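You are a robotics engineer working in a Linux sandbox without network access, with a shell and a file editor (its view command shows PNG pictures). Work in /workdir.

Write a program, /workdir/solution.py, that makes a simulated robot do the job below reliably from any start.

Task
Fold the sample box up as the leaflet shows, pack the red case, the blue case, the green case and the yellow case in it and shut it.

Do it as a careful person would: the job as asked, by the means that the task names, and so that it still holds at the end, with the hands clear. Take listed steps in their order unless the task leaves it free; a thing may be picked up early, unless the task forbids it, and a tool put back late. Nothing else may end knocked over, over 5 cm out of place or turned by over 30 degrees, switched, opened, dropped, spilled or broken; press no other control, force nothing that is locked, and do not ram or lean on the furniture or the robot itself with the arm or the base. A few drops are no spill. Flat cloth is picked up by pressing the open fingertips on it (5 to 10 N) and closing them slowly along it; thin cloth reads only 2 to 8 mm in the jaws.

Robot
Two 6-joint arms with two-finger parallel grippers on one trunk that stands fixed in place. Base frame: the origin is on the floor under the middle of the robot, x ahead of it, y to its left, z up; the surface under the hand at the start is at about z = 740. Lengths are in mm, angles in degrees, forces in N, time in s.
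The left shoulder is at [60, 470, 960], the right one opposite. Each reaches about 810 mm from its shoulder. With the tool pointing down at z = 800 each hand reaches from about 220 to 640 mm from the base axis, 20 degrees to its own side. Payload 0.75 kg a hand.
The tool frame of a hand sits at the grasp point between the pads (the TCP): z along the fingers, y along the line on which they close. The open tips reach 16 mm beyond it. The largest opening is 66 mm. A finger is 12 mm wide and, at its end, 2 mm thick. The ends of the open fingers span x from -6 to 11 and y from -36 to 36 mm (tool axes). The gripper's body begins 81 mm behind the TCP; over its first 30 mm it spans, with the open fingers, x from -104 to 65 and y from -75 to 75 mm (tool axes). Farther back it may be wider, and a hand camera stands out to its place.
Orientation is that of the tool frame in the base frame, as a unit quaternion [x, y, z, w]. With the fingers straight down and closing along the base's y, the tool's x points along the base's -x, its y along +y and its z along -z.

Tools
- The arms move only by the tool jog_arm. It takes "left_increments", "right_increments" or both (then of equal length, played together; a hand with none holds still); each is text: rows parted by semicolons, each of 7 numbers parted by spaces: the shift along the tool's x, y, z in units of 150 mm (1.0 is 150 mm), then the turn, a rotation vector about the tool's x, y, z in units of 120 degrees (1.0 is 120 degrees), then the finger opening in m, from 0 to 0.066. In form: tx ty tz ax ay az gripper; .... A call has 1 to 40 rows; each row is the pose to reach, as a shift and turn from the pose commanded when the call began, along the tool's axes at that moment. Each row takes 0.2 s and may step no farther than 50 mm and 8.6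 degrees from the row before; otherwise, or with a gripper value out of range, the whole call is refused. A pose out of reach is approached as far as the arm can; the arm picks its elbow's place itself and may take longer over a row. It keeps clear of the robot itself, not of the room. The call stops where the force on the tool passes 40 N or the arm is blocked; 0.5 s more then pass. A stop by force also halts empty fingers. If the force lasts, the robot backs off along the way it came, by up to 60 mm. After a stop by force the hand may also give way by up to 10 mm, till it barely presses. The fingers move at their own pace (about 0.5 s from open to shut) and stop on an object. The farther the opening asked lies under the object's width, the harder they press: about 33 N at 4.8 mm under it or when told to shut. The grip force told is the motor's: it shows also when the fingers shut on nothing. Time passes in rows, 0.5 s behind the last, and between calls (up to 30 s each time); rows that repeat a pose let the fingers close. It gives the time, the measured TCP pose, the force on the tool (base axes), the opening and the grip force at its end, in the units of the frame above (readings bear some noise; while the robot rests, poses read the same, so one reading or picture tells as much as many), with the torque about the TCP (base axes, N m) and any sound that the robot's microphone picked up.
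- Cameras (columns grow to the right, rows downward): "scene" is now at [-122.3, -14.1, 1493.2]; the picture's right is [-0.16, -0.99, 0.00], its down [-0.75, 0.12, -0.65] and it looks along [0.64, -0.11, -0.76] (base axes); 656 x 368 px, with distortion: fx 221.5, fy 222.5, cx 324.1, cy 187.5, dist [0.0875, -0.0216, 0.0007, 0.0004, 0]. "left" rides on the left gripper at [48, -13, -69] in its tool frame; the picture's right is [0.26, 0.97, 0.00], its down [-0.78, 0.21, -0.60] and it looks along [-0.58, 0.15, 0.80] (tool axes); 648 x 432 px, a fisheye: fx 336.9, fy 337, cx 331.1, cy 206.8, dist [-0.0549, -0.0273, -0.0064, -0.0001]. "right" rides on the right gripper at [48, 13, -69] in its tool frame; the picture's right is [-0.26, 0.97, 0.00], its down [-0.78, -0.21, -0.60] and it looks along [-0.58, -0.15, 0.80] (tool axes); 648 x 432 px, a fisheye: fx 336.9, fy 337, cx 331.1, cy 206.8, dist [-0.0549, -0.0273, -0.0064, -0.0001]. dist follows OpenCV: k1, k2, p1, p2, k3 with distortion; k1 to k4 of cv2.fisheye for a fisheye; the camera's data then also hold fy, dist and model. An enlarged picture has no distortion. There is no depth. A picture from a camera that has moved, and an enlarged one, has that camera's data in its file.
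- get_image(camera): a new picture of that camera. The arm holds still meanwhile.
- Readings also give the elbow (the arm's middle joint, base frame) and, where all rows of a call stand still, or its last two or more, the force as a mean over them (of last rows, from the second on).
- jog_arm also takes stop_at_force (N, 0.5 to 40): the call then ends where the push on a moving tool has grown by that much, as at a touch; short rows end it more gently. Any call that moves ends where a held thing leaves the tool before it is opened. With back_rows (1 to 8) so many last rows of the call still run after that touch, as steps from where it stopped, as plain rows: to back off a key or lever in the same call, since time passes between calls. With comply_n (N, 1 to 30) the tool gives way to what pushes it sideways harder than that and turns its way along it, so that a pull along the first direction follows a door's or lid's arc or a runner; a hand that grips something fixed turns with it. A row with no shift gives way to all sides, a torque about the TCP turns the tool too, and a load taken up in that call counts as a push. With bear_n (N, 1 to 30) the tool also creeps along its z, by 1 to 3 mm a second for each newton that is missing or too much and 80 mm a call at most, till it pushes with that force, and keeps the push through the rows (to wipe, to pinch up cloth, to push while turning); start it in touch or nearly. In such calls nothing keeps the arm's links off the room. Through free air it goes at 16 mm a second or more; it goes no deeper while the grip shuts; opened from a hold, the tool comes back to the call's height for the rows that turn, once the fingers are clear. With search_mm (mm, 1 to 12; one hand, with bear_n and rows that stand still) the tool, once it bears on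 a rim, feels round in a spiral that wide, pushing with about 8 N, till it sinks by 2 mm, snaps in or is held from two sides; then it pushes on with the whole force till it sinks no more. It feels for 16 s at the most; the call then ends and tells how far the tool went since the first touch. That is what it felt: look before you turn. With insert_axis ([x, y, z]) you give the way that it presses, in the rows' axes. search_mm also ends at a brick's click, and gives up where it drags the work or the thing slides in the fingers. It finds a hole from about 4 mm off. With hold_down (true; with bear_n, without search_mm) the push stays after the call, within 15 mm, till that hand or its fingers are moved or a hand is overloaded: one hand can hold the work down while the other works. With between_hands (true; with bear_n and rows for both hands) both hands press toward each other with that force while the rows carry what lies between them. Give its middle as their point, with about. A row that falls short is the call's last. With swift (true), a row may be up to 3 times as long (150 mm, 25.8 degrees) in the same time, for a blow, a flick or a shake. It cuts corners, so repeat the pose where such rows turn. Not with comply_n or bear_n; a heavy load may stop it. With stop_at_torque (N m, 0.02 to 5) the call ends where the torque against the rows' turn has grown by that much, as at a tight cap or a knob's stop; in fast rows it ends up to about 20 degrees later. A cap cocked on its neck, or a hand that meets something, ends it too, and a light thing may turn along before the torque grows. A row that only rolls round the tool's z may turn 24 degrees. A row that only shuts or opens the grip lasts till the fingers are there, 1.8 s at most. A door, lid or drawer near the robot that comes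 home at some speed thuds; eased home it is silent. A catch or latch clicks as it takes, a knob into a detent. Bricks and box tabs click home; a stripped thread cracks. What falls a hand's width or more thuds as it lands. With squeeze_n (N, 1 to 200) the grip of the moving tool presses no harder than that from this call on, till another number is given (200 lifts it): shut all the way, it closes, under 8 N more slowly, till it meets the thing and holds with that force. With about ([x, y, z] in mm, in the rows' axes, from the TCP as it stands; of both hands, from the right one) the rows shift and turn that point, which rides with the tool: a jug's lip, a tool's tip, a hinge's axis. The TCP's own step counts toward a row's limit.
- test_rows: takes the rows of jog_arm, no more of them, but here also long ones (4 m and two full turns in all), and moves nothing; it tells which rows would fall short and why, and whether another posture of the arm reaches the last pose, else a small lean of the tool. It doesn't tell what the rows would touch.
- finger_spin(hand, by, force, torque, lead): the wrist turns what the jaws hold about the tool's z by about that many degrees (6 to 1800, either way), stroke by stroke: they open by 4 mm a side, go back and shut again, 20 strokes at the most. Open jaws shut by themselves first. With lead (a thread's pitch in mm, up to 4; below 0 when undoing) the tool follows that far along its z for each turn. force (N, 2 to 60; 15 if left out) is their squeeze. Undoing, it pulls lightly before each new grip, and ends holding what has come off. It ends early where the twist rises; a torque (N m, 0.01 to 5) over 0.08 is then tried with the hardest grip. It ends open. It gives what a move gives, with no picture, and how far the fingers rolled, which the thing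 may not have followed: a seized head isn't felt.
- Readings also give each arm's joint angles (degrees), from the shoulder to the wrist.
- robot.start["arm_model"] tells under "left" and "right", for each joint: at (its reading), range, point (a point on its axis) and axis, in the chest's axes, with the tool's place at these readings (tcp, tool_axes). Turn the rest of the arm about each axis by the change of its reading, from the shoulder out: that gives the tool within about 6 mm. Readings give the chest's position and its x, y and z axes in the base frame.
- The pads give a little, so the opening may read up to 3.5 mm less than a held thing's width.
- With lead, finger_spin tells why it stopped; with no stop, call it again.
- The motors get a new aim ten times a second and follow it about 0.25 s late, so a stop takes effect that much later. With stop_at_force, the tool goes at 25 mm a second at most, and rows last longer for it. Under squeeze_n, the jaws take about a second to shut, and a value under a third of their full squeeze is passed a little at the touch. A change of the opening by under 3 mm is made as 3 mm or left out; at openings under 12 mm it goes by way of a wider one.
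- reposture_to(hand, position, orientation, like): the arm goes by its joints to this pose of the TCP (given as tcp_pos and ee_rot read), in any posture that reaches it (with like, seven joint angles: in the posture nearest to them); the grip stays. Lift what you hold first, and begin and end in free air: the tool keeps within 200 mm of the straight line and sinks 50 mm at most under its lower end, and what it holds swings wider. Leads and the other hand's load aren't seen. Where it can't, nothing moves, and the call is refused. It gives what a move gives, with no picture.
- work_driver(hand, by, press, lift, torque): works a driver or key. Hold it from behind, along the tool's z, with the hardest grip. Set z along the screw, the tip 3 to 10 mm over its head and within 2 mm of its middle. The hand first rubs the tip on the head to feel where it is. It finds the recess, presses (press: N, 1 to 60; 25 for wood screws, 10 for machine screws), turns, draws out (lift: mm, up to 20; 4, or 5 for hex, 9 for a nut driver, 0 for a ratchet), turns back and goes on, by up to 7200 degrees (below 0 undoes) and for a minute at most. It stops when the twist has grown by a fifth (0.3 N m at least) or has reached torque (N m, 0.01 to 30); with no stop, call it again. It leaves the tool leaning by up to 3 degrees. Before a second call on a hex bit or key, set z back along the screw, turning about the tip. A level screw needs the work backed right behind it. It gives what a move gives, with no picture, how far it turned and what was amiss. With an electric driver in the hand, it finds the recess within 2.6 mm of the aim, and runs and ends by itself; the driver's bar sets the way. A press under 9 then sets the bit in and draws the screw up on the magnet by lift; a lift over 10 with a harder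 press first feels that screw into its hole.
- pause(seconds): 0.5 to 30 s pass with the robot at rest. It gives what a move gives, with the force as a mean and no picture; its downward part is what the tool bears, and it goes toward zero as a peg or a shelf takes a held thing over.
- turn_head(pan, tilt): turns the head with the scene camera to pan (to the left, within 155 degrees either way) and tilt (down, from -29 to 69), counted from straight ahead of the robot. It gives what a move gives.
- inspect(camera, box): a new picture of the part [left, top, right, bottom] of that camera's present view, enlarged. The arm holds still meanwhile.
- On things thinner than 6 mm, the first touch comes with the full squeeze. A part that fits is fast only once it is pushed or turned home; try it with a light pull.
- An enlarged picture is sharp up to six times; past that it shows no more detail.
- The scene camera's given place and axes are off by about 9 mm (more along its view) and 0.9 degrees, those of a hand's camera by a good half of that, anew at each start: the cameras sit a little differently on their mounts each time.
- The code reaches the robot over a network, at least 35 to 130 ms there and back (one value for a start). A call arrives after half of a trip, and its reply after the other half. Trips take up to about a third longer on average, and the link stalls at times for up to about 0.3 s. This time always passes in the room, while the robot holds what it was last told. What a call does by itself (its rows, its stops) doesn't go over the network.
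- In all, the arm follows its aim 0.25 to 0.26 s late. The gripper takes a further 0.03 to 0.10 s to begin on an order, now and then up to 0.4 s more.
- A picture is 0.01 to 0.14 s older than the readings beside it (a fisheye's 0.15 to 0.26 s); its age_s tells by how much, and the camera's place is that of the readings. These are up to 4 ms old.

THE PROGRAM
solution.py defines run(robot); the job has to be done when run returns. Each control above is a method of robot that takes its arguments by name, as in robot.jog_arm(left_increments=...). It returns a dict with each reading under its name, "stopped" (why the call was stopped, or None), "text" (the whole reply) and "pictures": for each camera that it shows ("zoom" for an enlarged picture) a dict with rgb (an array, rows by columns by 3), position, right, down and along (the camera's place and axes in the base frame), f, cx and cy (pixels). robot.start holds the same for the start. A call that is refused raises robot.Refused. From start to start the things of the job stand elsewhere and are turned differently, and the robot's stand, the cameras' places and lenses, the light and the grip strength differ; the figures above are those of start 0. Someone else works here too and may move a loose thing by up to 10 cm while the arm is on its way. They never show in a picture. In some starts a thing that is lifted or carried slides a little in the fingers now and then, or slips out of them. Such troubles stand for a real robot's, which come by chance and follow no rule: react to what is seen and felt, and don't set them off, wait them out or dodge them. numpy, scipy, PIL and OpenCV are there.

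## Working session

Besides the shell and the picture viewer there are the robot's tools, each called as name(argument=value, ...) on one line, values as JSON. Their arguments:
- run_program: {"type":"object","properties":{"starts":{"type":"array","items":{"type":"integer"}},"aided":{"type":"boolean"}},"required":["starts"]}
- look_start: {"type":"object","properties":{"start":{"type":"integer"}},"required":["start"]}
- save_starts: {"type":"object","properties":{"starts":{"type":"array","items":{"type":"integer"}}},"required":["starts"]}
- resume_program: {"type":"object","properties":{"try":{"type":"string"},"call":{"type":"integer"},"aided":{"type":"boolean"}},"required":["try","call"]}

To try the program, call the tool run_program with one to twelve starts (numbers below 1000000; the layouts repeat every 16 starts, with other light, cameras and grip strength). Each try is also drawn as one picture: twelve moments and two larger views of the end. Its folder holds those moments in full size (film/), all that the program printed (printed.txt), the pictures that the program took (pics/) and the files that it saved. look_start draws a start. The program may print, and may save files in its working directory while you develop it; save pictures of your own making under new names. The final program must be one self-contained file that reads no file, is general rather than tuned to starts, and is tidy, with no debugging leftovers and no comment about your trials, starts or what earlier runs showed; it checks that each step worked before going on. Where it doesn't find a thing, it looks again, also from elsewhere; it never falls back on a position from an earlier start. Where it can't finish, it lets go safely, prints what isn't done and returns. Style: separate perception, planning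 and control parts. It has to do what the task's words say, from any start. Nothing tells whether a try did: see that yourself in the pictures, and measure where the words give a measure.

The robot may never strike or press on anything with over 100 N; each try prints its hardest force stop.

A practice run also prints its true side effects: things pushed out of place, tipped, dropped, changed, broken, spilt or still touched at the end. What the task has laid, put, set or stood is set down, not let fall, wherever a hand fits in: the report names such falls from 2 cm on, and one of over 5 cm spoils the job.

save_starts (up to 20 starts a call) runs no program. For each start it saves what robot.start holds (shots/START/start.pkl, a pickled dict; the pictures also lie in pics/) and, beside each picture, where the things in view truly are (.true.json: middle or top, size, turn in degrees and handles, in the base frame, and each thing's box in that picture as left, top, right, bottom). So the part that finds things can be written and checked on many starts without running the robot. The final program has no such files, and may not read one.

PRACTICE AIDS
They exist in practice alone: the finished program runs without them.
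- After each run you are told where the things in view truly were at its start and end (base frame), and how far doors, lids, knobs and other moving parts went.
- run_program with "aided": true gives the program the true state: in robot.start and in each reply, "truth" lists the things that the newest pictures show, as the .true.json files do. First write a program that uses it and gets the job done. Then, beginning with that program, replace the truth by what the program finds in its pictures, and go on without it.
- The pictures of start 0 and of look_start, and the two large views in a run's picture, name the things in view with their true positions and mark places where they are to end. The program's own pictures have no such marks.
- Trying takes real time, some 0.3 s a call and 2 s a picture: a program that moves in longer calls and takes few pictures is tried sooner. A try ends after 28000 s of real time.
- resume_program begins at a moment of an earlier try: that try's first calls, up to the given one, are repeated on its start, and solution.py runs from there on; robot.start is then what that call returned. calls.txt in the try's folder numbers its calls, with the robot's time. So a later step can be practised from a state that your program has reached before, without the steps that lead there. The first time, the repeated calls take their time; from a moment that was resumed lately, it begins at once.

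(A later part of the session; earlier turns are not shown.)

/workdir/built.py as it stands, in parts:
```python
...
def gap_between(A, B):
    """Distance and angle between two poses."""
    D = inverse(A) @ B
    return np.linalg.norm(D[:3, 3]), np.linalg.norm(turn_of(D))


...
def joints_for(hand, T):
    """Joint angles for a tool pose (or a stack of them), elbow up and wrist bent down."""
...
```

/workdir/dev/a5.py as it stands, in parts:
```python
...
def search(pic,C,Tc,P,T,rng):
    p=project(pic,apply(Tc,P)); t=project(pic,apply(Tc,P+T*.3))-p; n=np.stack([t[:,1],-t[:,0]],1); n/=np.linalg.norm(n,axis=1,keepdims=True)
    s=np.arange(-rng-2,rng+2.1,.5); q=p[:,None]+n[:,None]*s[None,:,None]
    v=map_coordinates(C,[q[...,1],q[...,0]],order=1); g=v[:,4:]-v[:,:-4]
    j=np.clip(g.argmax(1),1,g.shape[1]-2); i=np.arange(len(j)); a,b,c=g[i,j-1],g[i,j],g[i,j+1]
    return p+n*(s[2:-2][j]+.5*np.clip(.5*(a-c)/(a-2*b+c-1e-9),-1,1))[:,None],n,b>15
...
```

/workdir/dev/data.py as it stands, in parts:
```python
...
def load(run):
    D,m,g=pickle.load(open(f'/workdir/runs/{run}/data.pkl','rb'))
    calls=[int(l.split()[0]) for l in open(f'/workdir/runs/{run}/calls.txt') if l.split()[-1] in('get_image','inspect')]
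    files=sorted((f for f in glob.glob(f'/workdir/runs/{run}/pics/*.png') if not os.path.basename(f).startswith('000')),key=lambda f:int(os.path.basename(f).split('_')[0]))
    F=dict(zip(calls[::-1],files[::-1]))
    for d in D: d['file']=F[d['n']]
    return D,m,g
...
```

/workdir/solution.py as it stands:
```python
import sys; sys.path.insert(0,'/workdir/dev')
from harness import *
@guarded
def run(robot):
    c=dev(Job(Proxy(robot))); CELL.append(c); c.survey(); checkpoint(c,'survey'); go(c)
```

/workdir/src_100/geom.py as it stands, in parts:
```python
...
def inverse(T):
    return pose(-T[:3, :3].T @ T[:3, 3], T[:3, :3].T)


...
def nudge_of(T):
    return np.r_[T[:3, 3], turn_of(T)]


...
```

```bash
cd /workdir; python3 build.py && cp built.py solution.py; sed -n '/== lid/,$p' runs/111_start48/out.txt | cut -c1-200 | head -120
```

```text
unused: ['match']
unknown: []
2390 lines; longest 144
== lid t 1967.1
   r press tip [ -2.8 -12.2   2.8] off [-2.8 -2.2 -0. ] F [-2.4 -3.7 20.6] w 0.0 25.8  
   l pinch tip [11.9 -4.7 18.3] off [ 2.8 -4.7  0.5] F [7.5 0.8 1.7] w 2.1 33.5  
   l lift tip [-0.5 -6.9 82.7] off [ 3.9 -6.9  8.6] F [-4.1 -1.7 -1.7] w 1.8 32.9  
   l leave tip [  9.9 -14.  118. ] off [  8.  -14.    9.6] F [-0.7  0.1 -0.5] w 29.9 0.0  
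   r leave tip [-1.6 -9.4 18.3] off [-1.6  0.6  0.5] F [ 2.5 -0.  -0.8] w 0.0 25.4  
sync 1190 [428. -85.  11.] err [3.6 1.4 0.1]  back:3/8 flap:52/54 lid:6/-1
aim  1193 [427. -85.  12.] err [3.  1.4 0.2]  
   r press tip [ -3.8 -12.5   2.3] off [-3.8 -2.5 -0.5] F [-4.7 -4.9 23.8] w 0.0 25.9  
   l pinch tip [13.1 -3.3 16.4] off [ 0.8 -3.3  0.6] F [1.8 0.9 1.7] w 1.8 32.7  
   l lift tip [ 4.1 -6.4 73.4] off [ 4.9 -6.4  0.4] F [0.8 2.3 1.2] w 1.8 33.1  
   l leave tip [ 20.3 -12.9 112.2] off [  8.6 -12.9   6.5] F [-1.9 -1.3 -0.2] w 29.9 0.0  
   r leave tip [-4.1 -9.9 15.4] off [-4.1  0.1 -2.4] F [ 1.   0.9 -1.1] w 0.0 26.2  
sync 1220 [427. -83.  11.] err [ 3.9 -0.4 -0.5]  front:103/89 back:3/10 flap:55/56 lid:7/-0 be-:100/90
aim  1223 [427. -82.  11.] err [ 3.9  0.3 -0.5]  
   r press tip [ -2.6 -12.6   2.2] off [-2.6 -2.6 -0.6] F [-2.9 -3.1 21.2] w 0.0 25.3  
   l pinch tip [11.8 -3.6 18.2] off [ 0.3 -3.6  1.8] F [1.8 1.2 0.9] w 2.1 33.6  
   l lift tip [-1.8 -4.  82.8] off [-0.  -4.   9.4] F [-5.1 -0.5 -2.2] w 1.8 33.3  
   l leave tip [ 19.5 -10.7 110.8] off [ 10.2 -10.7   4.2] F [-0.9 -1.9 -2. ] w 29.9 0.0  
   r leave tip [  0.6 -10.5  18.6] off [ 0.6 -0.5  0.8] F [ 2.8  1.  -1.4] w 0.0 25.1  
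sync 1247 [425. -83.  11.] err [ 3.9 -2.1 -0.7]  inner:84/91 back:5/10 flap:53/53 lid:5/-0 be-:97/90
   r press tip [ -3.8 -12.3   2.3] off [-3.8 -2.3 -0.5] F [-3.6 -3.1 20.4] w 0.0 25.7  
   l fold tip [-26.4  -9.5 212.7] off [14.3 -9.5 21.3] F [ 3.6  1.4 -0.6] w 66.0 0.0  
   l leave tip [204.9 -19.7 225.7] off [ 16.  -19.7   7.1] F [ 0.1 -0.5 -1.8] w 66.0 0.1  
   r leave tip [ -4.2 -10.4  15.2] off [-4.2 -0.4 -2.6] F [ 1.   0.6 -1.2] w 0.0 25.4  
sync 1280 [418. -61.  11.] err [-2.7 19.2  1. ]  top:103/88 front:64/89 inner:76/91 fe-:95/90 side+:81/91 back:29/28 flap:86/64 lid:10/-1 be-:112/90 wing-:89/94
aim  1283 [417. -63.  11.] err [-3.8 17.6  0.6]  
   r press tip [-7.  -6.9 39.4] off [-2.  -6.9 -7.1] F [ 1.1  0.9 11.6] w 0.0 25.8  
aim  1287 [417. -63.  11.] err [-4.1 17.6  1. ]  
   l fold tip [-65.4  -5.8 115.6] off [ 7.1 -5.8 23. ] F [3.2 0.7 2.1] w 0.0 24.3  
   r off tip [37.9  0.2 52.3] off [-2.1  0.2 -0.2] F [ 0.2 -0.5 -0.9] w 0.0 25.6  
   l low tip [-74.4  -4.4 105.7] off [ 5.2 -4.4 24.6] F [2.9 0.4 2.7] w 0.0 24.4  
sync 1301 [421. -82.  10.] err [ 0.   1.2 -1.4]  back:85/91 flap:54/64 lid:51/42 be-:101/90
   lid short 25.68
sync 1307 [421. -84.  10.] err [ 0.   0.7 -0.4]  top:107/88 fe-:99/90 back:84/91 lid:53/45
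   lid short 24.16
sync 1313 [421. -84.  11.] err [0.  1.7 0.2]  inner:79/91 back:84/91 flap:50/64 lid:54/48
   lid short 23.04
sync 1319 [421. -84.  11.] err [0.  0.7 0.2]  back:84/91 flap:47/64 lid:54/52
   lid short 22.88
sync 1325 [421. -84.  11.] err [0.  0.7 0.2]  back:84/91 lid:53/57
   lid short 23.36
   r brace tip [-11.   -0.6  50.7] off [ 2.  -0.6 -1.8] F [ 3.6 -2.  -0.7] w 0.0 25.8  
   l tuck tip [-57.2  -0.9  75.3] off [ 1.1 -1.  28.2] F [2.5 1.7 6.1] w 0.0 24.8  
   l tuck tip [-57.7  -1.2  74.2] off [ 0.6 -1.3 31.1] F [6.2 2.  8.3] w 0.0 24.3  
   l tuck tip [-58.8  -1.1  71.1] off [-0.5 -1.3 32. ] F [5.  1.4 8.1] w 0.0 25.3  
   l tuck tip [-58.8  -1.1  66.1] off [-0.4 -1.3 31. ] F [ 3.2 -0.2  7.8] w 0.0 24.8  
   l tuck tip [-58.4  -1.   59.1] off [-0.1 -1.1 28. ] F [ 2.7 -0.4  5.8] w 0.0 24.7  
   r leave tip [24.3 -1.2 65.5] off [-0.7 -1.2 -1. ] F [-1.8  2.5 -1.3] w 0.0 25.9  
   l press tip [-75.3   7.1  66.4] off [ 5.7  7.1 18.7] F [2.7 0.9 0.1] w 0.0 24.5  
   l press tip [-75.7   8.8  63.2] off [ 5.3  8.8 15.6] F [2.8 1.5 1.3] w 0.0 24.9  
   l press tip [-76.5   8.7  63.1] off [ 4.5  8.7 15.5] F [ 0.5 -0.3 -0.4] w 0.0 25.0  
   l press tip [-73.8  10.2  59.1] off [ 7.2 10.2 11.5] F [1.  0.4 0.4] w 0.0 24.9  
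   l press tip [-72.8  11.1  57.2] off [ 8.2 11.1  9.6] F [ 0.2 -1.5  2.4] w 0.0 25.3  
   l press tip [-72.5  11.4  56.7] off [ 8.5 11.4  9.1] F [-0.6 -0.4  2.3] w 0.0 24.4  
   l press tip [-70.5  12.1  52. ] off [10.5 12.1  4.4] F [-0.8 -0.9  2.4] w 0.0 24.5  
   l leave tip [-59.   -6.7 138.7] off [10.  -6.7 31.1] F [-3.3 -1.2 -1.5] w 0.0 24.7  
sync 1353 [417. -82.  10.] err [-3.5  4.7 -0.8]  top:104/88 inner:84/91 back:87/87 flap:49/89 lid:91/90
CHECKPOINT lid call 1353
CHECKPOINT end call 1353
```

run_program(starts=[56])

```text
start 56: the program ran to its end; ended at 1493 s after 816 calls; force stops 0; side effects: none; picture: runs/112_start56/film.png
truly, at the start (base frame, mm): sample box middle [363.0, -74.0, 741.0], turned -17.0 degrees; red case middle [429.0, -392.0, 749.0], turned -37.0 degrees; sample box inside top [364.0, -73.0, 743.0], turned -17.0 degrees; blue case middle [541.0, -288.0, 749.0], turned -83.0 degrees; green case middle [338.0, 269.0, 749.0], turned 90.0 degrees; yellow case middle [564.0, 254.0, 749.0], turned -135.0 degrees; sample box right front ear middle [444.0, -204.0, 741.0], turned to -0.0 degrees (shut 90.0, open 0.0); sample box back wall middle [391.0, 21.0, 741.0], turned to -0.0 degrees (shut 90.0, open 0.0); sample box left back ear middle [282.0, 53.0, 741.0], turned to 0.0 degrees (shut 90.0, open 0.0); sample box left lid wing middle [319.0, 143.0, 741.0], turned to 0.0 degrees (shut 90.0, open 0.0); sample box lid middle [418.0, 111.0, 741.0], turned to 0.0 degrees (shut 90.0, open 0.0); sample box inner wall middle [320.0, -219.0, 741.0], turned to 0.0 degrees (shut 90.0, open 0.0); sample box wall top middle [328.0, -194.0, 741.0], turned to -0.0 degrees (shut 90.0, open 0.0); sample box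 front wall middle [335.0, -169.0, 741.0], turned to -0.0 degrees (shut 90.0, open 0.0); sample box left side middle [254.0, -42.0, 741.0], turned to 0.0 degrees (shut 90.0, open 0.0); sample box lid flap middle [444.0, 197.0, 741.0], turned to 0.0 degrees (shut 90.0, open 0.0)
truly, at the end (base frame, mm): sample box middle [360.0, -16.0, 741.0], turned -3.0 degrees; red case middle [398.0, -46.0, 752.0], turned -3.0 degrees; sample box inside top [360.0, -15.0, 743.0], turned -3.0 degrees; blue case middle [322.0, -41.0, 752.0], turned -4.0 degrees; green case middle [400.0, 14.0, 752.0], turned 88.0 degrees; yellow case middle [327.0, 20.0, 752.0], turned 178.0 degrees; sample box wall top middle [356.0, -90.0, 787.0], turned to 89.3 degrees (shut 90.0, open 0.0); sample box front wall middle [355.0, -93.0, 764.0], turned to 89.3 degrees (shut 90.0, open 0.0); sample box inner wall middle [356.0, -86.0, 764.0], turned to 89.8 degrees (shut 90.0, open 0.0); sample box lid flap middle [356.0, -82.0, 762.0], turned to 84.6 degrees (shut 90.0, open 0.0); sample box left back ear middle [297.0, 60.0, 764.0], turned to 89.5 degrees (shut 90.0, open 0.0); sample box back wall middle [364.0, 61.0, 764.0], turned to 87.4 degrees (shut 90.0, open 0.0)
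truly, parts that move: sample box right front ear turns from 90 (shut) to 0 (open) degrees: -0 at the start, -18 to 139.4 on the way, 89.6 at the end; sample box back wall turns from 90 (shut) to 0 (open) degrees: -0 at the start, -0.7 to 90.6 on the way, 87.4 at the end; sample box left back ear turns from 90 (shut) to 0 (open) degrees: 0 at the start, -28.1 to 153.7 on the way, 89.5 at the end; sample box left lid wing turns from 90 (shut) to 0 (open) degrees: 0 at the start, 0 to 160.2 on the way, 94.2 at the end; sample box lid turns from 90 (shut) to 0 (open) degrees: 0 at the start, -0.9 to 95 on the way, 95 at the end; sample box inner wall turns from 90 (shut) to 0 (open) degrees: 0 at the start, 0 to 110.2 on the way, 89.8 at the end; sample box wall top turns from 90 (shut) to 0 (open) degrees: -0 at the start, -0 to 97 on the way, 89.3 at the end; sample box front wall turns from 90 (shut) to 0 (open) degrees: -0 at the start, -0.2 to 90.6 on the way, 89.3 at the end
```

```bash
cd /workdir; grep -n -E "^   l |STOP|reach|==|\( " runs/111_start48/out.txt | cut -c1-170 | awk 'NR>0' | sed -n '/== wing-/,$p' | head -150
```

```text
204:== wing- t 1512.2
206:   l press tip [ -1.7 193.2   2.7] off [-1.7  3.2 -0.1] F [ 0.6  2.6 13.1] w 0.0 25.2  
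209:   l touch tip [13.9 -2.8  1.4] off [ 2.3 -2.8 -0.1] F [ 1.4 -3.3 13.2] w 66.0 0.2  
210:   l draw tip [ 8.1 -1.9  1.2] off [ 6.5 -1.9 -0.3] F [ 6.1 -4.4  8.3] w 66.0 0.4  
211:   l draw tip [ 6.  -1.6  1.6] off [ 4.3 -1.6  0.1] F [ 8.4 -4.3  9.2] w 66.0 0.3  
212:   l draw tip [ 3.1 -1.8  1.3] off [ 1.4 -1.8 -0.2] F [ 6.8 -2.3  8.4] w 66.0 0.1  
213:   l draw tip [-4.4 -3.6  1.7] off [-6.  -3.6  0.2] F [ 4.4 -2.4  4.4] w 66.0 0.2  
214:   l press tip [ 4.4 -3.9  1.3] off [-0.3 -3.9 -0.1] F [-0.7  0.8 24.7] w 65.5 0.0  
215:   l lift tip [ 5.8 -4.5  8.3] off [-0.7 -4.5 -0.8] F [ 1.7 -4.  24.4] w 55.4 14.8  
216:   l tilt tip [-0.8 -4.5 15.4] off [-0.9 -4.5 -1. ] F [ 3.1 -4.5 25.6] w 48.9 6.1  
217:   l leave tip [12.7  2.1 16.8] off [2.2 2.1 1.2] F [-1.   1.9 -2. ] w 65.8 0.1  
220:   l press tip [ -1.8 190.8   1.9] off [-1.8  0.8 -0.9] F [-0.7  2.4 12.2] w 0.0 0.0  
224:   l fold tip [-55.2   1.1  12.1] off [-0.1  1.1 -0.7] F [ 2.5 -1.5  4.9] w 66.0 0.0  
225:   l press tip [-58.3  -0.2  10.6] off [-3.2 -0.2 -2.2] F [3.9 0.6 2.8] w 66.0 0.0  
226:   l leave tip [-19.7   1.3  50.6] off [-0.9  1.3  2.1] F [-0.7  0.1 -2.5] w 66.0 0.0  
230:== wing+ t 1695.6
231:   l touch tip [ 9.4  1.  -0.1] off [-2.2  1.  -1.5] F [-1.9  2.3  7.6] w 65.8 0.0  
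232:   l draw tip [ 8.6  1.  -0.4] off [ 7.   1.  -1.9] F [ 7.  -2.5  7.6] w 66.0 0.4  
233:   l draw tip [ 4.8  1.  -0.1] off [ 3.2  1.  -1.6] F [ 6.  -0.3  7.7] w 66.0 0.3  
234:   l draw tip [ 4.4  1.1 -0.1] off [ 2.7  1.1 -1.6] F [ 9.3 -1.   8.8] w 66.0 0.5  
235:   l draw tip [ 2.2  1.2 -0.2] off [ 0.6  1.2 -1.7] F [5.6 0.9 3.3] w 66.0 0.0  
236:   l draw tip [0.7 1.  0.1] off [-1.   1.  -1.4] F [ 6.7 -0.9  7.7] w 66.0 0.3  
237:   l press tip [ 4.9  0.8 -0.5] off [ 0.3  0.8 -1.9] F [-0.6  0.8 24.9] w 65.5 0.2  
238:   l lift tip [-0.7  1.5  5. ] off [-7.1  1.5 -4.2] F [-1.4 -0.8 20. ] w 31.7 0.1  
239:   l tilt tip [-4.6  0.5 10.2] off [-4.7  0.5 -6.2] F [ 0.8 -1.  20.2] w 30.4 0.1  
240:   l leave tip [10.1  0.3 14.4] off [-0.4  0.3 -1.2] F [-1.   1.7  1.1] w 65.8 0.1  
242:   l touch tip [9.6 2.2 0.5] off [-2.   2.2 -1. ] F [-3.2  2.3  8.1] w 65.5 0.1  
243:   l draw tip [3.4 2.3 0.3] off [ 1.8  2.3 -1.2] F [ 5.3 -1.5  2.2] w 66.0 0.4  
244:   l draw tip [1.9 2.3 0.4] off [ 0.3  2.3 -1.1] F [6.5 0.3 7.2] w 66.0 0.3  
245:   l press tip [4.6 2.3 0.2] off [-0.   2.3 -1.3] F [ 2.2 -0.  22.4] w 66.0 0.5  
246:   l lift tip [5.5 2.  8.6] off [-0.9  2.  -0.5] F [ 0.3 -1.4 34.9] w 54.3 15.2  
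247:['left hand out of reach, approached as far as the arm can: row 4 (row 4: joint 6 at its end (1 is at the shoulder); short by 5.0 mm and 3.0 degrees)']
248:   STOP a pose was out of reach
251:   l fold tip [-42.2   1.4  21.6] off [12.9  1.4  8.8] F [ 6.1 -0.   5.6] w 64.5 2.4  
252:   l press tip [-56.4   2.2  14.2] off [-1.3  2.2  1.4] F [ 4.9 -1.5  2.4] w 64.5 2.4  
253:   l leave tip [-8.8 -2.4 53.5] off [10.1 -2.4  5. ] F [-0.2 -0.7 -0.2] w 63.7 0.0  
257:== flap t 1837.8
258:   l touch tip [10.7 -4.1  4.9] off [ 0.5 -4.1  3.4] F [ 2.4 -0.1  7.3] w 63.7 0.7  
259:   l draw tip [-4.1 -4.   7.9] off [-4.2 -4.   6.4] F [ 1.1  0.2 -0.1] w 63.7 0.0  
260:   l press tip [ 1.5 -4.   7.1] off [-1.6 -4.   5.6] F [-4.4 -3.6 21.6] w 64.7 0.0  
261:   l lift tip [15.6 -4.   5.4] off [10.6 -4.  -3.7] F [ 6.6 -0.1 13.6] w 31.2 0.0  
262:   l tilt tip [ 6.1 -5.3 10. ] off [ 7.5 -5.3 -6.4] F [ 7.5  0.5 11.7] w 30.9 0.1  
263:   l leave tip [ 9.4 -8.4 20.8] off [ 0.4 -8.4  5.2] F [-1.5 -1.5 -1. ] w 65.8 0.1  
265:   l touch tip [11.9 -0.4  4.4] off [ 1.8 -0.4  3. ] F [ 1.5 -0.3  8.2] w 66.0 0.8  
266:   l draw tip [-2.2 -1.1  6.4] off [-2.3 -1.1  4.9] F [1.4 1.1 0.4] w 65.8 0.3  
267:   l press tip [ 3.7 -0.7  4.2] off [ 0.6 -0.7  2.8] F [-3.9 -2.7 21.1] w 64.7 0.1  
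268:   l lift tip [13.3 -0.8  6.2] off [ 8.4 -0.8 -2.9] F [ 6.2  3.1 21.4] w 40.3 13.7  
269:   l tilt tip [ 8.4 -2.  12.8] off [ 9.8 -2.  -3.6] F [ 9.7  3.1 21.5] w 38.5 8.6  
270:   l leave tip [ 8.4 -6.7 23.1] off [-0.6 -6.7  7.5] F [-1.  -0.8 -1.1] w 66.0 0.1  
273:   l fold tip [-41.5  -2.8  32.9] off [-0.8 -2.8 10.2] F [ 3.5 -0.1  2.8] w 66.0 0.1  
274:   l press tip [-42.4  -2.7  32.5] off [-1.7 -2.7  9.8] F [4.1 0.2 2.6] w 66.0 0.2  
275:   l leave tip [-15.9  -8.4  61.3] off [ 2.6 -8.4 10.4] F [-0.4  0.3 -1.1] w 66.0 0.0  
279:== lid t 1967.1
281:   l pinch tip [11.9 -4.7 18.3] off [ 2.8 -4.7  0.5] F [7.5 0.8 1.7] w 2.1 33.5  
282:   l lift tip [-0.5 -6.9 82.7] off [ 3.9 -6.9  8.6] F [-4.1 -1.7 -1.7] w 1.8 32.9  
283:   l leave tip [  9.9 -14.  118. ] off [  8.  -14.    9.6] F [-0.7  0.1 -0.5] w 29.9 0.0  
288:   l pinch tip [13.1 -3.3 16.4] off [ 0.8 -3.3  0.6] F [1.8 0.9 1.7] w 1.8 32.7  
289:   l lift tip [ 4.1 -6.4 73.4] off [ 4.9 -6.4  0.4] F [0.8 2.3 1.2] w 1.8 33.1  
290:   l leave tip [ 20.3 -12.9 112.2] off [  8.6 -12.9   6.5] F [-1.9 -1.3 -0.2] w 29.9 0.0  
295:   l pinch tip [11.8 -3.6 18.2] off [ 0.3 -3.6  1.8] F [1.8 1.2 0.9] w 2.1 33.6  
296:   l lift tip [-1.8 -4.  82.8] off [-0.  -4.   9.4] F [-5.1 -0.5 -2.2] w 1.8 33.3  
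297:   l leave tip [ 19.5 -10.7 110.8] off [ 10.2 -10.7   4.2] F [-0.9 -1.9 -2. ] w 29.9 0.0  
301:   l fold tip [-26.4  -9.5 212.7] off [14.3 -9.5 21.3] F [ 3.6  1.4 -0.6] w 66.0 0.0  
302:   l leave tip [204.9 -19.7 225.7] off [ 16.  -19.7   7.1] F [ 0.1 -0.5 -1.8] w 66.0 0.1  
308:   l fold tip [-65.4  -5.8 115.6] off [ 7.1 -5.8 23. ] F [3.2 0.7 2.1] w 0.0 24.3  
310:   l low tip [-74.4  -4.4 105.7] off [ 5.2 -4.4 24.6] F [2.9 0.4 2.7] w 0.0 24.4  
322:   l tuck tip [-57.2  -0.9  75.3] off [ 1.1 -1.  28.2] F [2.5 1.7 6.1] w 0.0 24.8  
323:   l tuck tip [-57.7  -1.2  74.2] off [ 0.6 -1.3 31.1] F [6.2 2.  8.3] w 0.0 24.3  
324:   l tuck tip [-58.8  -1.1  71.1] off [-0.5 -1.3 32. ] F [5.  1.4 8.1] w 0.0 25.3  
325:   l tuck tip [-58.8  -1.1  66.1] off [-0.4 -1.3 31. ] F [ 3.2 -0.2  7.8] w 0.0 24.8  
326:   l tuck tip [-58.4  -1.   59.1] off [-0.1 -1.1 28. ] F [ 2.7 -0.4  5.8] w 0.0 24.7  
328:   l press tip [-75.3   7.1  66.4] off [ 5.7  7.1 18.7] F [2.7 0.9 0.1] w 0.0 24.5  
329:   l press tip [-75.7   8.8  63.2] off [ 5.3  8.8 15.6] F [2.8 1.5 1.3] w 0.0 24.9  
330:   l press tip [-76.5   8.7  63.1] off [ 4.5  8.7 15.5] F [ 0.5 -0.3 -0.4] w 0.0 25.0  
331:   l press tip [-73.8  10.2  59.1] off [ 7.2 10.2 11.5] F [1.  0.4 0.4] w 0.0 24.9  
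332:   l press tip [-72.8  11.1  57.2] off [ 8.2 11.1  9.6] F [ 0.2 -1.5  2.4] w 0.0 25.3  
333:   l press tip [-72.5  11.4  56.7] off [ 8.5 11.4  9.1] F [-0.6 -0.4  2.3] w 0.0 24.4  
334:   l press tip [-70.5  12.1  52. ] off [10.5 12.1  4.4] F [-0.8 -0.9  2.4] w 0.0 24.5  
335:   l leave tip [-59.   -6.7 138.7] off [10.  -6.7 31.1] F [-3.3 -1.2 -1.5] w 0.0 24.7  
```

```bash
cd /workdir; sed -n '240,256p' runs/111_start48/out.txt | cut -c1-200; ls runs/111_start48 | head -100 | tr '\n' ' '; cat > /tmp/a.py <<'E'
import sys,pickle,glob,re
sys.path.insert(0,'/workdir/dev'); import os; os.chdir('/tmp')
from harness import *
import builtins; print=builtins._print
for n in sorted(int(re.search(r'cp_(\d+)',p).group(1)) for p in glob.glob('/workdir/runs/111_start48/cp_[0-9]*.pkl')):
    if n<900: continue
    c,_=pickle.load(open(f'/workdir/runs/111_start48/cp_{n}.pkl','rb'))
    H=c.hands['left']
    print(n,np.round(c.motion.reply['left_joint angles']),np.round(joints_for('left',H.read)),np.round(gap_between(H.command,H.read),1),np.round(gap_between(H.goal,H.tool),1))
E
python3 /tmp/a.py
```

```text
   l leave tip [10.1  0.3 14.4] off [-0.4  0.3 -1.2] F [-1.   1.7  1.1] w 65.8 0.1  
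sync 1015 [419. -30.  10.] err [-0.   1.7  0.1]  wing+:7/9
   l touch tip [9.6 2.2 0.5] off [-2.   2.2 -1. ] F [-3.2  2.3  8.1] w 65.5 0.1  
   l draw tip [3.4 2.3 0.3] off [ 1.8  2.3 -1.2] F [ 5.3 -1.5  2.2] w 66.0 0.4  
   l draw tip [1.9 2.3 0.4] off [ 0.3  2.3 -1.1] F [6.5 0.3 7.2] w 66.0 0.3  
   l press tip [4.6 2.3 0.2] off [-0.   2.3 -1.3] F [ 2.2 -0.  22.4] w 66.0 0.5  
   l lift tip [5.5 2.  8.6] off [-0.9  2.  -0.5] F [ 0.3 -1.4 34.9] w 54.3 15.2  
['left hand out of reach, approached as far as the arm can: row 4 (row 4: joint 6 at its end (1 is at the shoulder); short by 5.0 mm and 3.0 degrees)']
   STOP a pose was out of reach
sync 1042 [411. -39.  10.] err [-2.7  1.4 -1.1]  wing+:26/27
   r press tip [-43.6 145.3   4.2] off [-3.6 -4.7 -1.2] F [-2.5 -5.2 24.3] w 0.0 25.6  
   l fold tip [-42.2   1.4  21.6] off [12.9  1.4  8.8] F [ 6.1 -0.   5.6] w 64.5 2.4  
   l press tip [-56.4   2.2  14.2] off [-1.3  2.2  1.4] F [ 4.9 -1.5  2.4] w 64.5 2.4  
   l leave tip [-8.8 -2.4 53.5] off [10.1 -2.4  5. ] F [-0.2 -0.7 -0.2] w 63.7 0.0  
   r leave tip [-38.8 148.   20.9] off [ 1.2 -2.   0.5] F [-0.8  0.3 -1.2] w 0.0 25.4  
sync 1077 [420. -33.  15.] err [-0.5  0.9 -0.8]  wing+:91/92
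CHECKPOINT wing+ call 1077
calls.txt cp_1015.pkl cp_1042.pkl cp_106.pkl cp_1077.pkl cp_1103.pkl cp_1129.pkl cp_1160.pkl cp_1190.pkl cp_1220.pkl cp_1247.pkl cp_1280.pkl cp_130.pkl cp_1353.pkl cp_154.pkl cp_178.pkl cp_202.pkl cp_226.pkl cp_250.pkl cp_271.pkl cp_295.pkl cp_319.pkl cp_347.pkl cp_374.pkl cp_404.pkl cp_430.pkl cp_457.pkl cp_487.pkl cp_518.pkl cp_546.pkl cp_577.pkl cp_60.pkl cp_604.pkl cp_630.pkl cp_656.pkl cp_677.pkl cp_695.pkl cp_727.pkl cp_758.pkl cp_773.pkl cp_791.pkl cp_795.pkl cp_816.pkl cp_820.pkl cp_841.pkl cp_845.pkl cp_867.pkl cp_871.pkl cp_902.pkl cp_91.pkl cp_928.pkl cp_955.pkl cp_988.pkl cp_back_ear+.pkl cp_back_ear-.pkl cp_blue.pkl cp_end.pkl cp_flap.pkl cp_front.pkl cp_front_ear+.pkl cp_front_ear-.pkl cp_green.pkl cp_lid.pkl cp_red.pkl cp_side+.pkl cp_side-.pkl cp_survey.pkl cp_wing+.pkl cp_wing-.pkl cp_yellow.pkl data.pkl film film.png out.txt pics printed.txt solution.py 902 [ -6. -22.   0. 128.  20.  76. -97.] [  6. -22. 128. -20.  76.  97.] [4.5 0.9] [0.9 0.4]
928 [ -6. -22.   0. 128.  19.  76. -97.] [  6. -22. 128. -19.  76.  97.] [9.  1.5] [2.1 0.5]
955 [ -5. -22.   0. 128.  19.  76. -96.] [  5. -22. 128. -19.  76.  96.] [3.9 0.9] [2.3 0.2]
988 [ -5. -22.   0. 127.  19.  76. -97.] [  5. -22. 127. -19.  76.  97.] [7.  1.5] [3.6 0.7]
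1015 [ -5. -22.   0. 127.  19.  76. -97.] [  5. -22. 127. -19.  76.  97.] [3.7 1. ] [2.2 0.3]
1042 [ -13.  -12.    0.  124.   24.   78. -108.] [ 13. -12. 124. -24.  78. 108.] [39.6  7.2] [37.7  7. ]
1077 [ -13.  -12.    0.  124.   24.   78. -108.] [ 13. -12. 124. -24.  78. 108.] [39.   7.4] [36.1  7.1]
1103 [ -13.  -12.    0.  124.   23.   78. -108.] [ 13. -12. 124. -23.  78. 108.] [39.4  7.2] [36.3  6.8]
1129 [ -13.  -12.    0.  123.   24.   78. -108.] [ 14. -12. 124. -24.  78. 108.] [40.7  7.3] [37.8  6.9]
1160 [ -14.  -12.    0.  124.   24.   78. -108.] [ 13. -12. 124. -24.  78. 108.] [39.5  7.3] [37.2  7.1]
1190 [ -13.  -12.    0.  123.   24.   78. -108.] [ 13. -12. 123. -24.  78. 108.] [39.3  7.7] [37.5  6.7]
1220 [ -13.  -12.    0.  123.   24.   78. -109.] [ 14. -12. 123. -24.  78. 109.] [39.1  7.8] [38.   6.6]
1247 [ -14.  -12.    0.  123.   24.   78. -109.] [ 14. -12. 123. -24.  78. 109.] [39.2  7.8] [38.2  6.6]
1280 [ -14.  -12.    0.  123.   24.   79. -109.] [ 14. -12. 123. -24.  79. 109.] [39.6  8. ] [38.6  6.8]
1353 [ -13.  -12.    0.  123.   24.   78. -108.] [ 13. -12. 123. -24.  78. 108.] [37.5  7.6] [36.8  6.4]
```

```bash
cd /workdir; sed -n '1024,1040p' runs/111_start48/calls.txt | cut -c1-260
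```

```text
1024 1745.4 s jog_arm
1025 1746.2 s jog_arm
1026 1747.8 s jog_arm
1027 1752.5 s jog_arm
1028 1754.4 s jog_arm
1029 1756.0 s reposture_to
1030 1756.8 s reposture_to
1031 1759.4 s jog_arm
1032 1760.7 s jog_arm
1033 1769.4 s jog_arm
1034 1770.6 s jog_arm
1035 1770.7 s inspect
1036 1770.8 s inspect
1037 1770.9 s inspect
1038 1771.0 s inspect
1039 1771.1 s inspect
1040 1771.3 s inspect
```

```bash
cd /workdir; cat > /tmp/a.py <<'E'
import sys,pickle,glob,re
sys.path.insert(0,'/workdir/dev'); import os; os.chdir('/tmp')
from harness import *
import builtins; print=builtins._print
for n in (1015,1042):
    c,_=pickle.load(open(f'/workdir/runs/111_start48/cp_{n}.pkl','rb'))
    H=c.hands['left']
    print(n,nudge_of(inverse(H.command)@H.read), nudge_of(H.read@inverse(H.command)))
    print(c.motion.reply['text'][:600])
E
python3 /tmp/a.py; cat src/geom.py | sed -n 1,108p
```

```text
1015 [ 0.9  1.7  3.2  0.8  0.5 -0.1] [-14.2   9.1  -2.3   0.5   0.9  -0.2]
time_s: 1727.6
left_tcp_pos: [296.0, 427.7, 990.6]
left_ee_rot: [0.678, 0.717, -0.11, 0.118]
left_contact_force: [2.4, 0.2, 0.5]
left_moment: [0.0, -0.02, 0.01]
left_grip_width: 65.8
left_grasp_force: 0.1
left_joint angles: [-5.2, -21.7, 0.0, 127.3, 19.2, 75.7, -97.0]
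left_elbow: [5.0, 465.2, 1260.9]
right_tcp_pos: [294.5, -431.5, 992.5]
right_ee_rot: [-0.687, 0.709, 0.108, 0.116]
right_contact_force: [-0.7, -1.3, -0.9]
right_moment: [0.06, 0.01, -0.01]
right_grip_width: 66.0
right_grasp_force: 0.0
right_joint angles: [-5.9, -22.0, 0.0, 127.1, 18.6, 76.5, -98.8]
right_elbow: [3.2, -463.9, 1259
1042 [26.9 26.9 11.3  4.9 -5.3  0.2] [-60.2 -58.   50.7  -5.5   4.2  -1.8]
time_s: 1770.6
left_tcp_pos: [318.2, 451.3, 972.9]
left_ee_rot: [0.676, 0.705, -0.171, 0.128]
left_contact_force: [1.9, 0.5, 0.5]
left_moment: [0.05, -0.02, 0.04]
left_grip_width: 63.7
left_grasp_force: 0.0
left_joint angles: [-13.4, -11.6, 0.0, 123.5, 23.5, 78.4, -108.0]
left_elbow: [58.2, 469.0, 1266.1]
right_tcp_pos: [293.4, -428.9, 988.9]
right_ee_rot: [-0.692, 0.704, 0.114, 0.112]
right_contact_force: [0.1, -0.4, 0.4]
right_moment: [-0.06, 0.04, 0.0]
right_grip_width: 66.0
right_grasp_force: 0.1
right_joint angles: [-5.4, -21.5, 0.0, 127.4, 18.9, 76.5, -99.3]
right_elbow: [6.1, -465.1, 12
import functools
import itertools
import re

import cv2
import numpy as np
from scipy.ndimage import map_coordinates
from scipy.spatial import cKDTree
from scipy.spatial.transform import Rotation

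# ======================================================================================
# Geometry (mm, degrees; a pose is a 4 x 4 matrix)
# ======================================================================================

TABLE_Z = 740.0
UP = np.array([0.0, 0.0, 1.0])


class Failed(Exception):
    """A step of the job could not be done."""


def vec(*values):
    return np.array(values, float)


def unit(v):
    v = np.asarray(v, float)
    return v / (np.linalg.norm(v, axis=-1, keepdims=True) + 1e-12)


def sin(deg):
    return np.sin(np.radians(deg))


def cos(deg):
    return np.cos(np.radians(deg))


def heading(v):
    return float(np.degrees(np.arctan2(v[1], v[0])))


def wrap(deg, period=360.0):
    return (deg + period / 2) % period - period / 2


def pose(p=(0.0, 0.0, 0.0), R=None):
    T = np.eye(4)
    T[:3, 3] = p
    if R is not None:
        T[:3, :3] = R
    return T


def inverse(T):
    return pose(-T[:3, :3].T @ T[:3, 3], T[:3, :3].T)


def apply(T, points):
    return np.asarray(points, float) @ T[:3, :3].T + T[:3, 3]


def turn(rotation_vector):
    return cv2.Rodrigues(np.radians(np.asarray(rotation_vector, float)))[0]


def turn_of(R):
    return np.degrees(Rotation.from_matrix(R[:3, :3]).as_rotvec())


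def rx(deg):
    c, s = cos(deg), sin(deg)
    return np.array([[1, 0, 0], [0, c, -s], [0, s, c]])


def ry(deg):
    c, s = cos(deg), sin(deg)
    return np.array([[c, 0, s], [0, 1, 0], [-s, 0, c]])


def rz(deg):
    c, s = cos(deg), sin(deg)
    return np.array([[c, -s, 0], [s, c, 0], [0, 0, 1]])


def nudge(x):
    """The pose of a shift x[:3] and a rotation vector x[3:]."""
    return pose(x[:3], turn(x[3:6]))


def nudge_of(T):
    return np.r_[T[:3, 3], turn_of(T)]


def on_table(x, y, yaw):
    return pose((x, y, TABLE_Z), rz(yaw))


def blend(A, B, f):
    return pose(A[:3, 3] + f * (B[:3, 3] - A[:3, 3]),
                A[:3, :3] @ turn(f * turn_of(A[:3, :3].T @ B[:3, :3])))


def gap_between(A, B):
    """Distance and angle between two poses."""
    D = inverse(A) @ B
    return np.linalg.norm(D[:3, 3]), np.linalg.norm(turn_of(D))
```

```bash
cd /workdir; grep -n -E "STOP|reach|slid|==" runs/111_start48/out.txt | cut -c1-220 | head -60; grep -n "PLATE" src/*.py | head; grep -h -c "reach" runs/1[01]*/out.txt | tr '\n' ' '; grep -h "out of reach" runs/*/out.txt | sed 's/[0-9.]\+ mm.*//; s/row [0-9]*//g; s/rows [0-9, -]*//' | sort | uniq -c | sort -rn | head
```

```text
11:== side+ t 53.2
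32:== side- t 139.3
37:["left hand out of reach, approached as far as the arm can: row 39 (row 39: the arm would meet the robot's body; short by 25.0 mm and 0.0 degrees)"]
38:   STOP a pose was out of reach
41:["left hand out of reach, approached as far as the arm can: row 39 (row 39: the arm would meet the robot's body; short by 23.0 mm and 0.0 degrees)"]
42:   STOP a pose was out of reach
45:["left hand out of reach, approached as far as the arm can: row 39 (row 39: the arm would meet the robot's body; short by 26.0 mm and 0.0 degrees)"]
46:   STOP a pose was out of reach
49:["left hand out of reach, approached as far as the arm can: row 39 (row 39: the arm would meet the robot's body; short by 26.0 mm and 0.0 degrees)"]
50:   STOP a pose was out of reach
53:["left hand out of reach, approached as far as the arm can: row 39 (row 39: the arm would meet the robot's body; short by 24.0 mm and 0.0 degrees)"]
54:   STOP a pose was out of reach
57:["left hand out of reach, approached as far as the arm can: row 39 (row 39: the arm would meet the robot's body; short by 24.0 mm and 0.0 degrees)"]
58:   STOP a pose was out of reach
61:["left hand out of reach, approached as far as the arm can: row 39 (row 39: the arm would meet the robot's body; short by 25.0 mm and 0.0 degrees)"]
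62:   STOP a pose was out of reach
65:["left hand out of reach, approached as far as the arm can: row 39 (row 39: the arm would meet the robot's body; short by 25.0 mm and 0.0 degrees)"]
66:   STOP a pose was out of reach
69:["left hand out of reach, approached as far as the arm can: row 39 (row 39: the arm would meet the robot's body; short by 24.0 mm and 0.0 degrees)"]
70:   STOP a pose was out of reach
74:   slid to [389.8 -14.6   8.3] for [392.5 -20. ] 7.91 2 hands
93:== back ear+ t 732.5
100:== back ear- t 784.0
107:== front ear+ t 838.8
110:   slid to [343.1 -22.4   8.4] for [342.5 -20. ] 7.91 2 hands
114:   slid to [347.2 -23.7   9.2] for [342.5 -20. ] 7.91 2 hands
118:   slid to [342.  -22.1   8.1] for [342.5 -20. ] 7.91 2 hands
122:   slid to [346.1 -23.    8.9] for [342.5 -20. ] 7.91 2 hands
126:   slid to [343.2 -21.8   8.4] for [342.5 -20. ] 7.91 2 hands
134:== front ear- t 1105.6
142:== front t 1159.0
155:   l reach tip [11.1  0.3  8.1] off [1.2 0.3 0.8] F [-1.4  1.5  0.8] w 35.9 0.0  
163:   l reach tip [9.3 0.  5.8] off [-0.6  0.  -1.6] F [-1.   1.5  0.3] w 35.1 0.1  
180:== red t 1361.7
186:== blue t 1398.6
192:== green t 1437.2
198:== yellow t 1475.4
204:== wing- t 1512.2
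207:   slid to [440.8 -13.2  13.2] for [430.  -5.] 10.84 2 hands
221:   slid to [416.6 -36.9   7.4] for [417.5 -35. ] 8.34 2 hands
230:== wing+ t 1695.6
247:['left hand out of reach, approached as far as the arm can: row 4 (row 4: joint 6 at its end (1 is at the shoulder); short by 5.0 mm and 3.0 degrees)']
248:   STOP a pose was out of reach
257:== flap t 1837.8
279:== lid t 1967.1
src/plan.py:78:        self.plate = thin(points[(z > 22) & (z < PLATE_Z + 12 - TABLE_Z)])
src/plan.py:103:        return np.min([(self.placed(frames, shadow.plate)[..., 0] - PLATE_X - 6).min(1, initial=999),
src/vision.py:7:PLATE_X, PLATE_Z = 174.0, 834.0         # front edge of the plate that the arms stand on
src/vision.py:97:    plate = [block((-200, PLATE_X), (y, y + 150), (PLATE_Z - 62, PLATE_Z)) for y in range(-600, 600, 150)]
2 2 2 2 0 0 0 0 0 0 0 0 0 0 22 2 2 2 4      12    STOP a pose was out of reach
     11 ["left hand out of reach, approached as far as the arm can:  (: the arm would meet the robot's body; short by 
      1 left hand out of reach, approached as far as the arm can:  (: the arm would meet the othe None ['stopped', 'text', 'time_s', 'left_tcp_pos', 'left_ee_rot', 'left_contact_force', 'left_moment', 'left_grip_width', 'left_grasp_force', 'left_joint angles', 'left_elbow', 'left hand out of reach, approached as far as the arm can', 'right_tcp_pos', 'right_ee_rot', 'right_contact_force', 'right_moment', 'right_grip_width', 'right_grasp_force', 'right_joint angles', 'right_elbow', "left joints allow a turn about the tool's z of", 'chest position', 'chest axes', 'head pan, tilt', 'truth', 'pictures']
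      1 ['left hand out of reach, approached as far as the arm can:  (: joint 6 at its end (1 is at the shoulder); short by 
```

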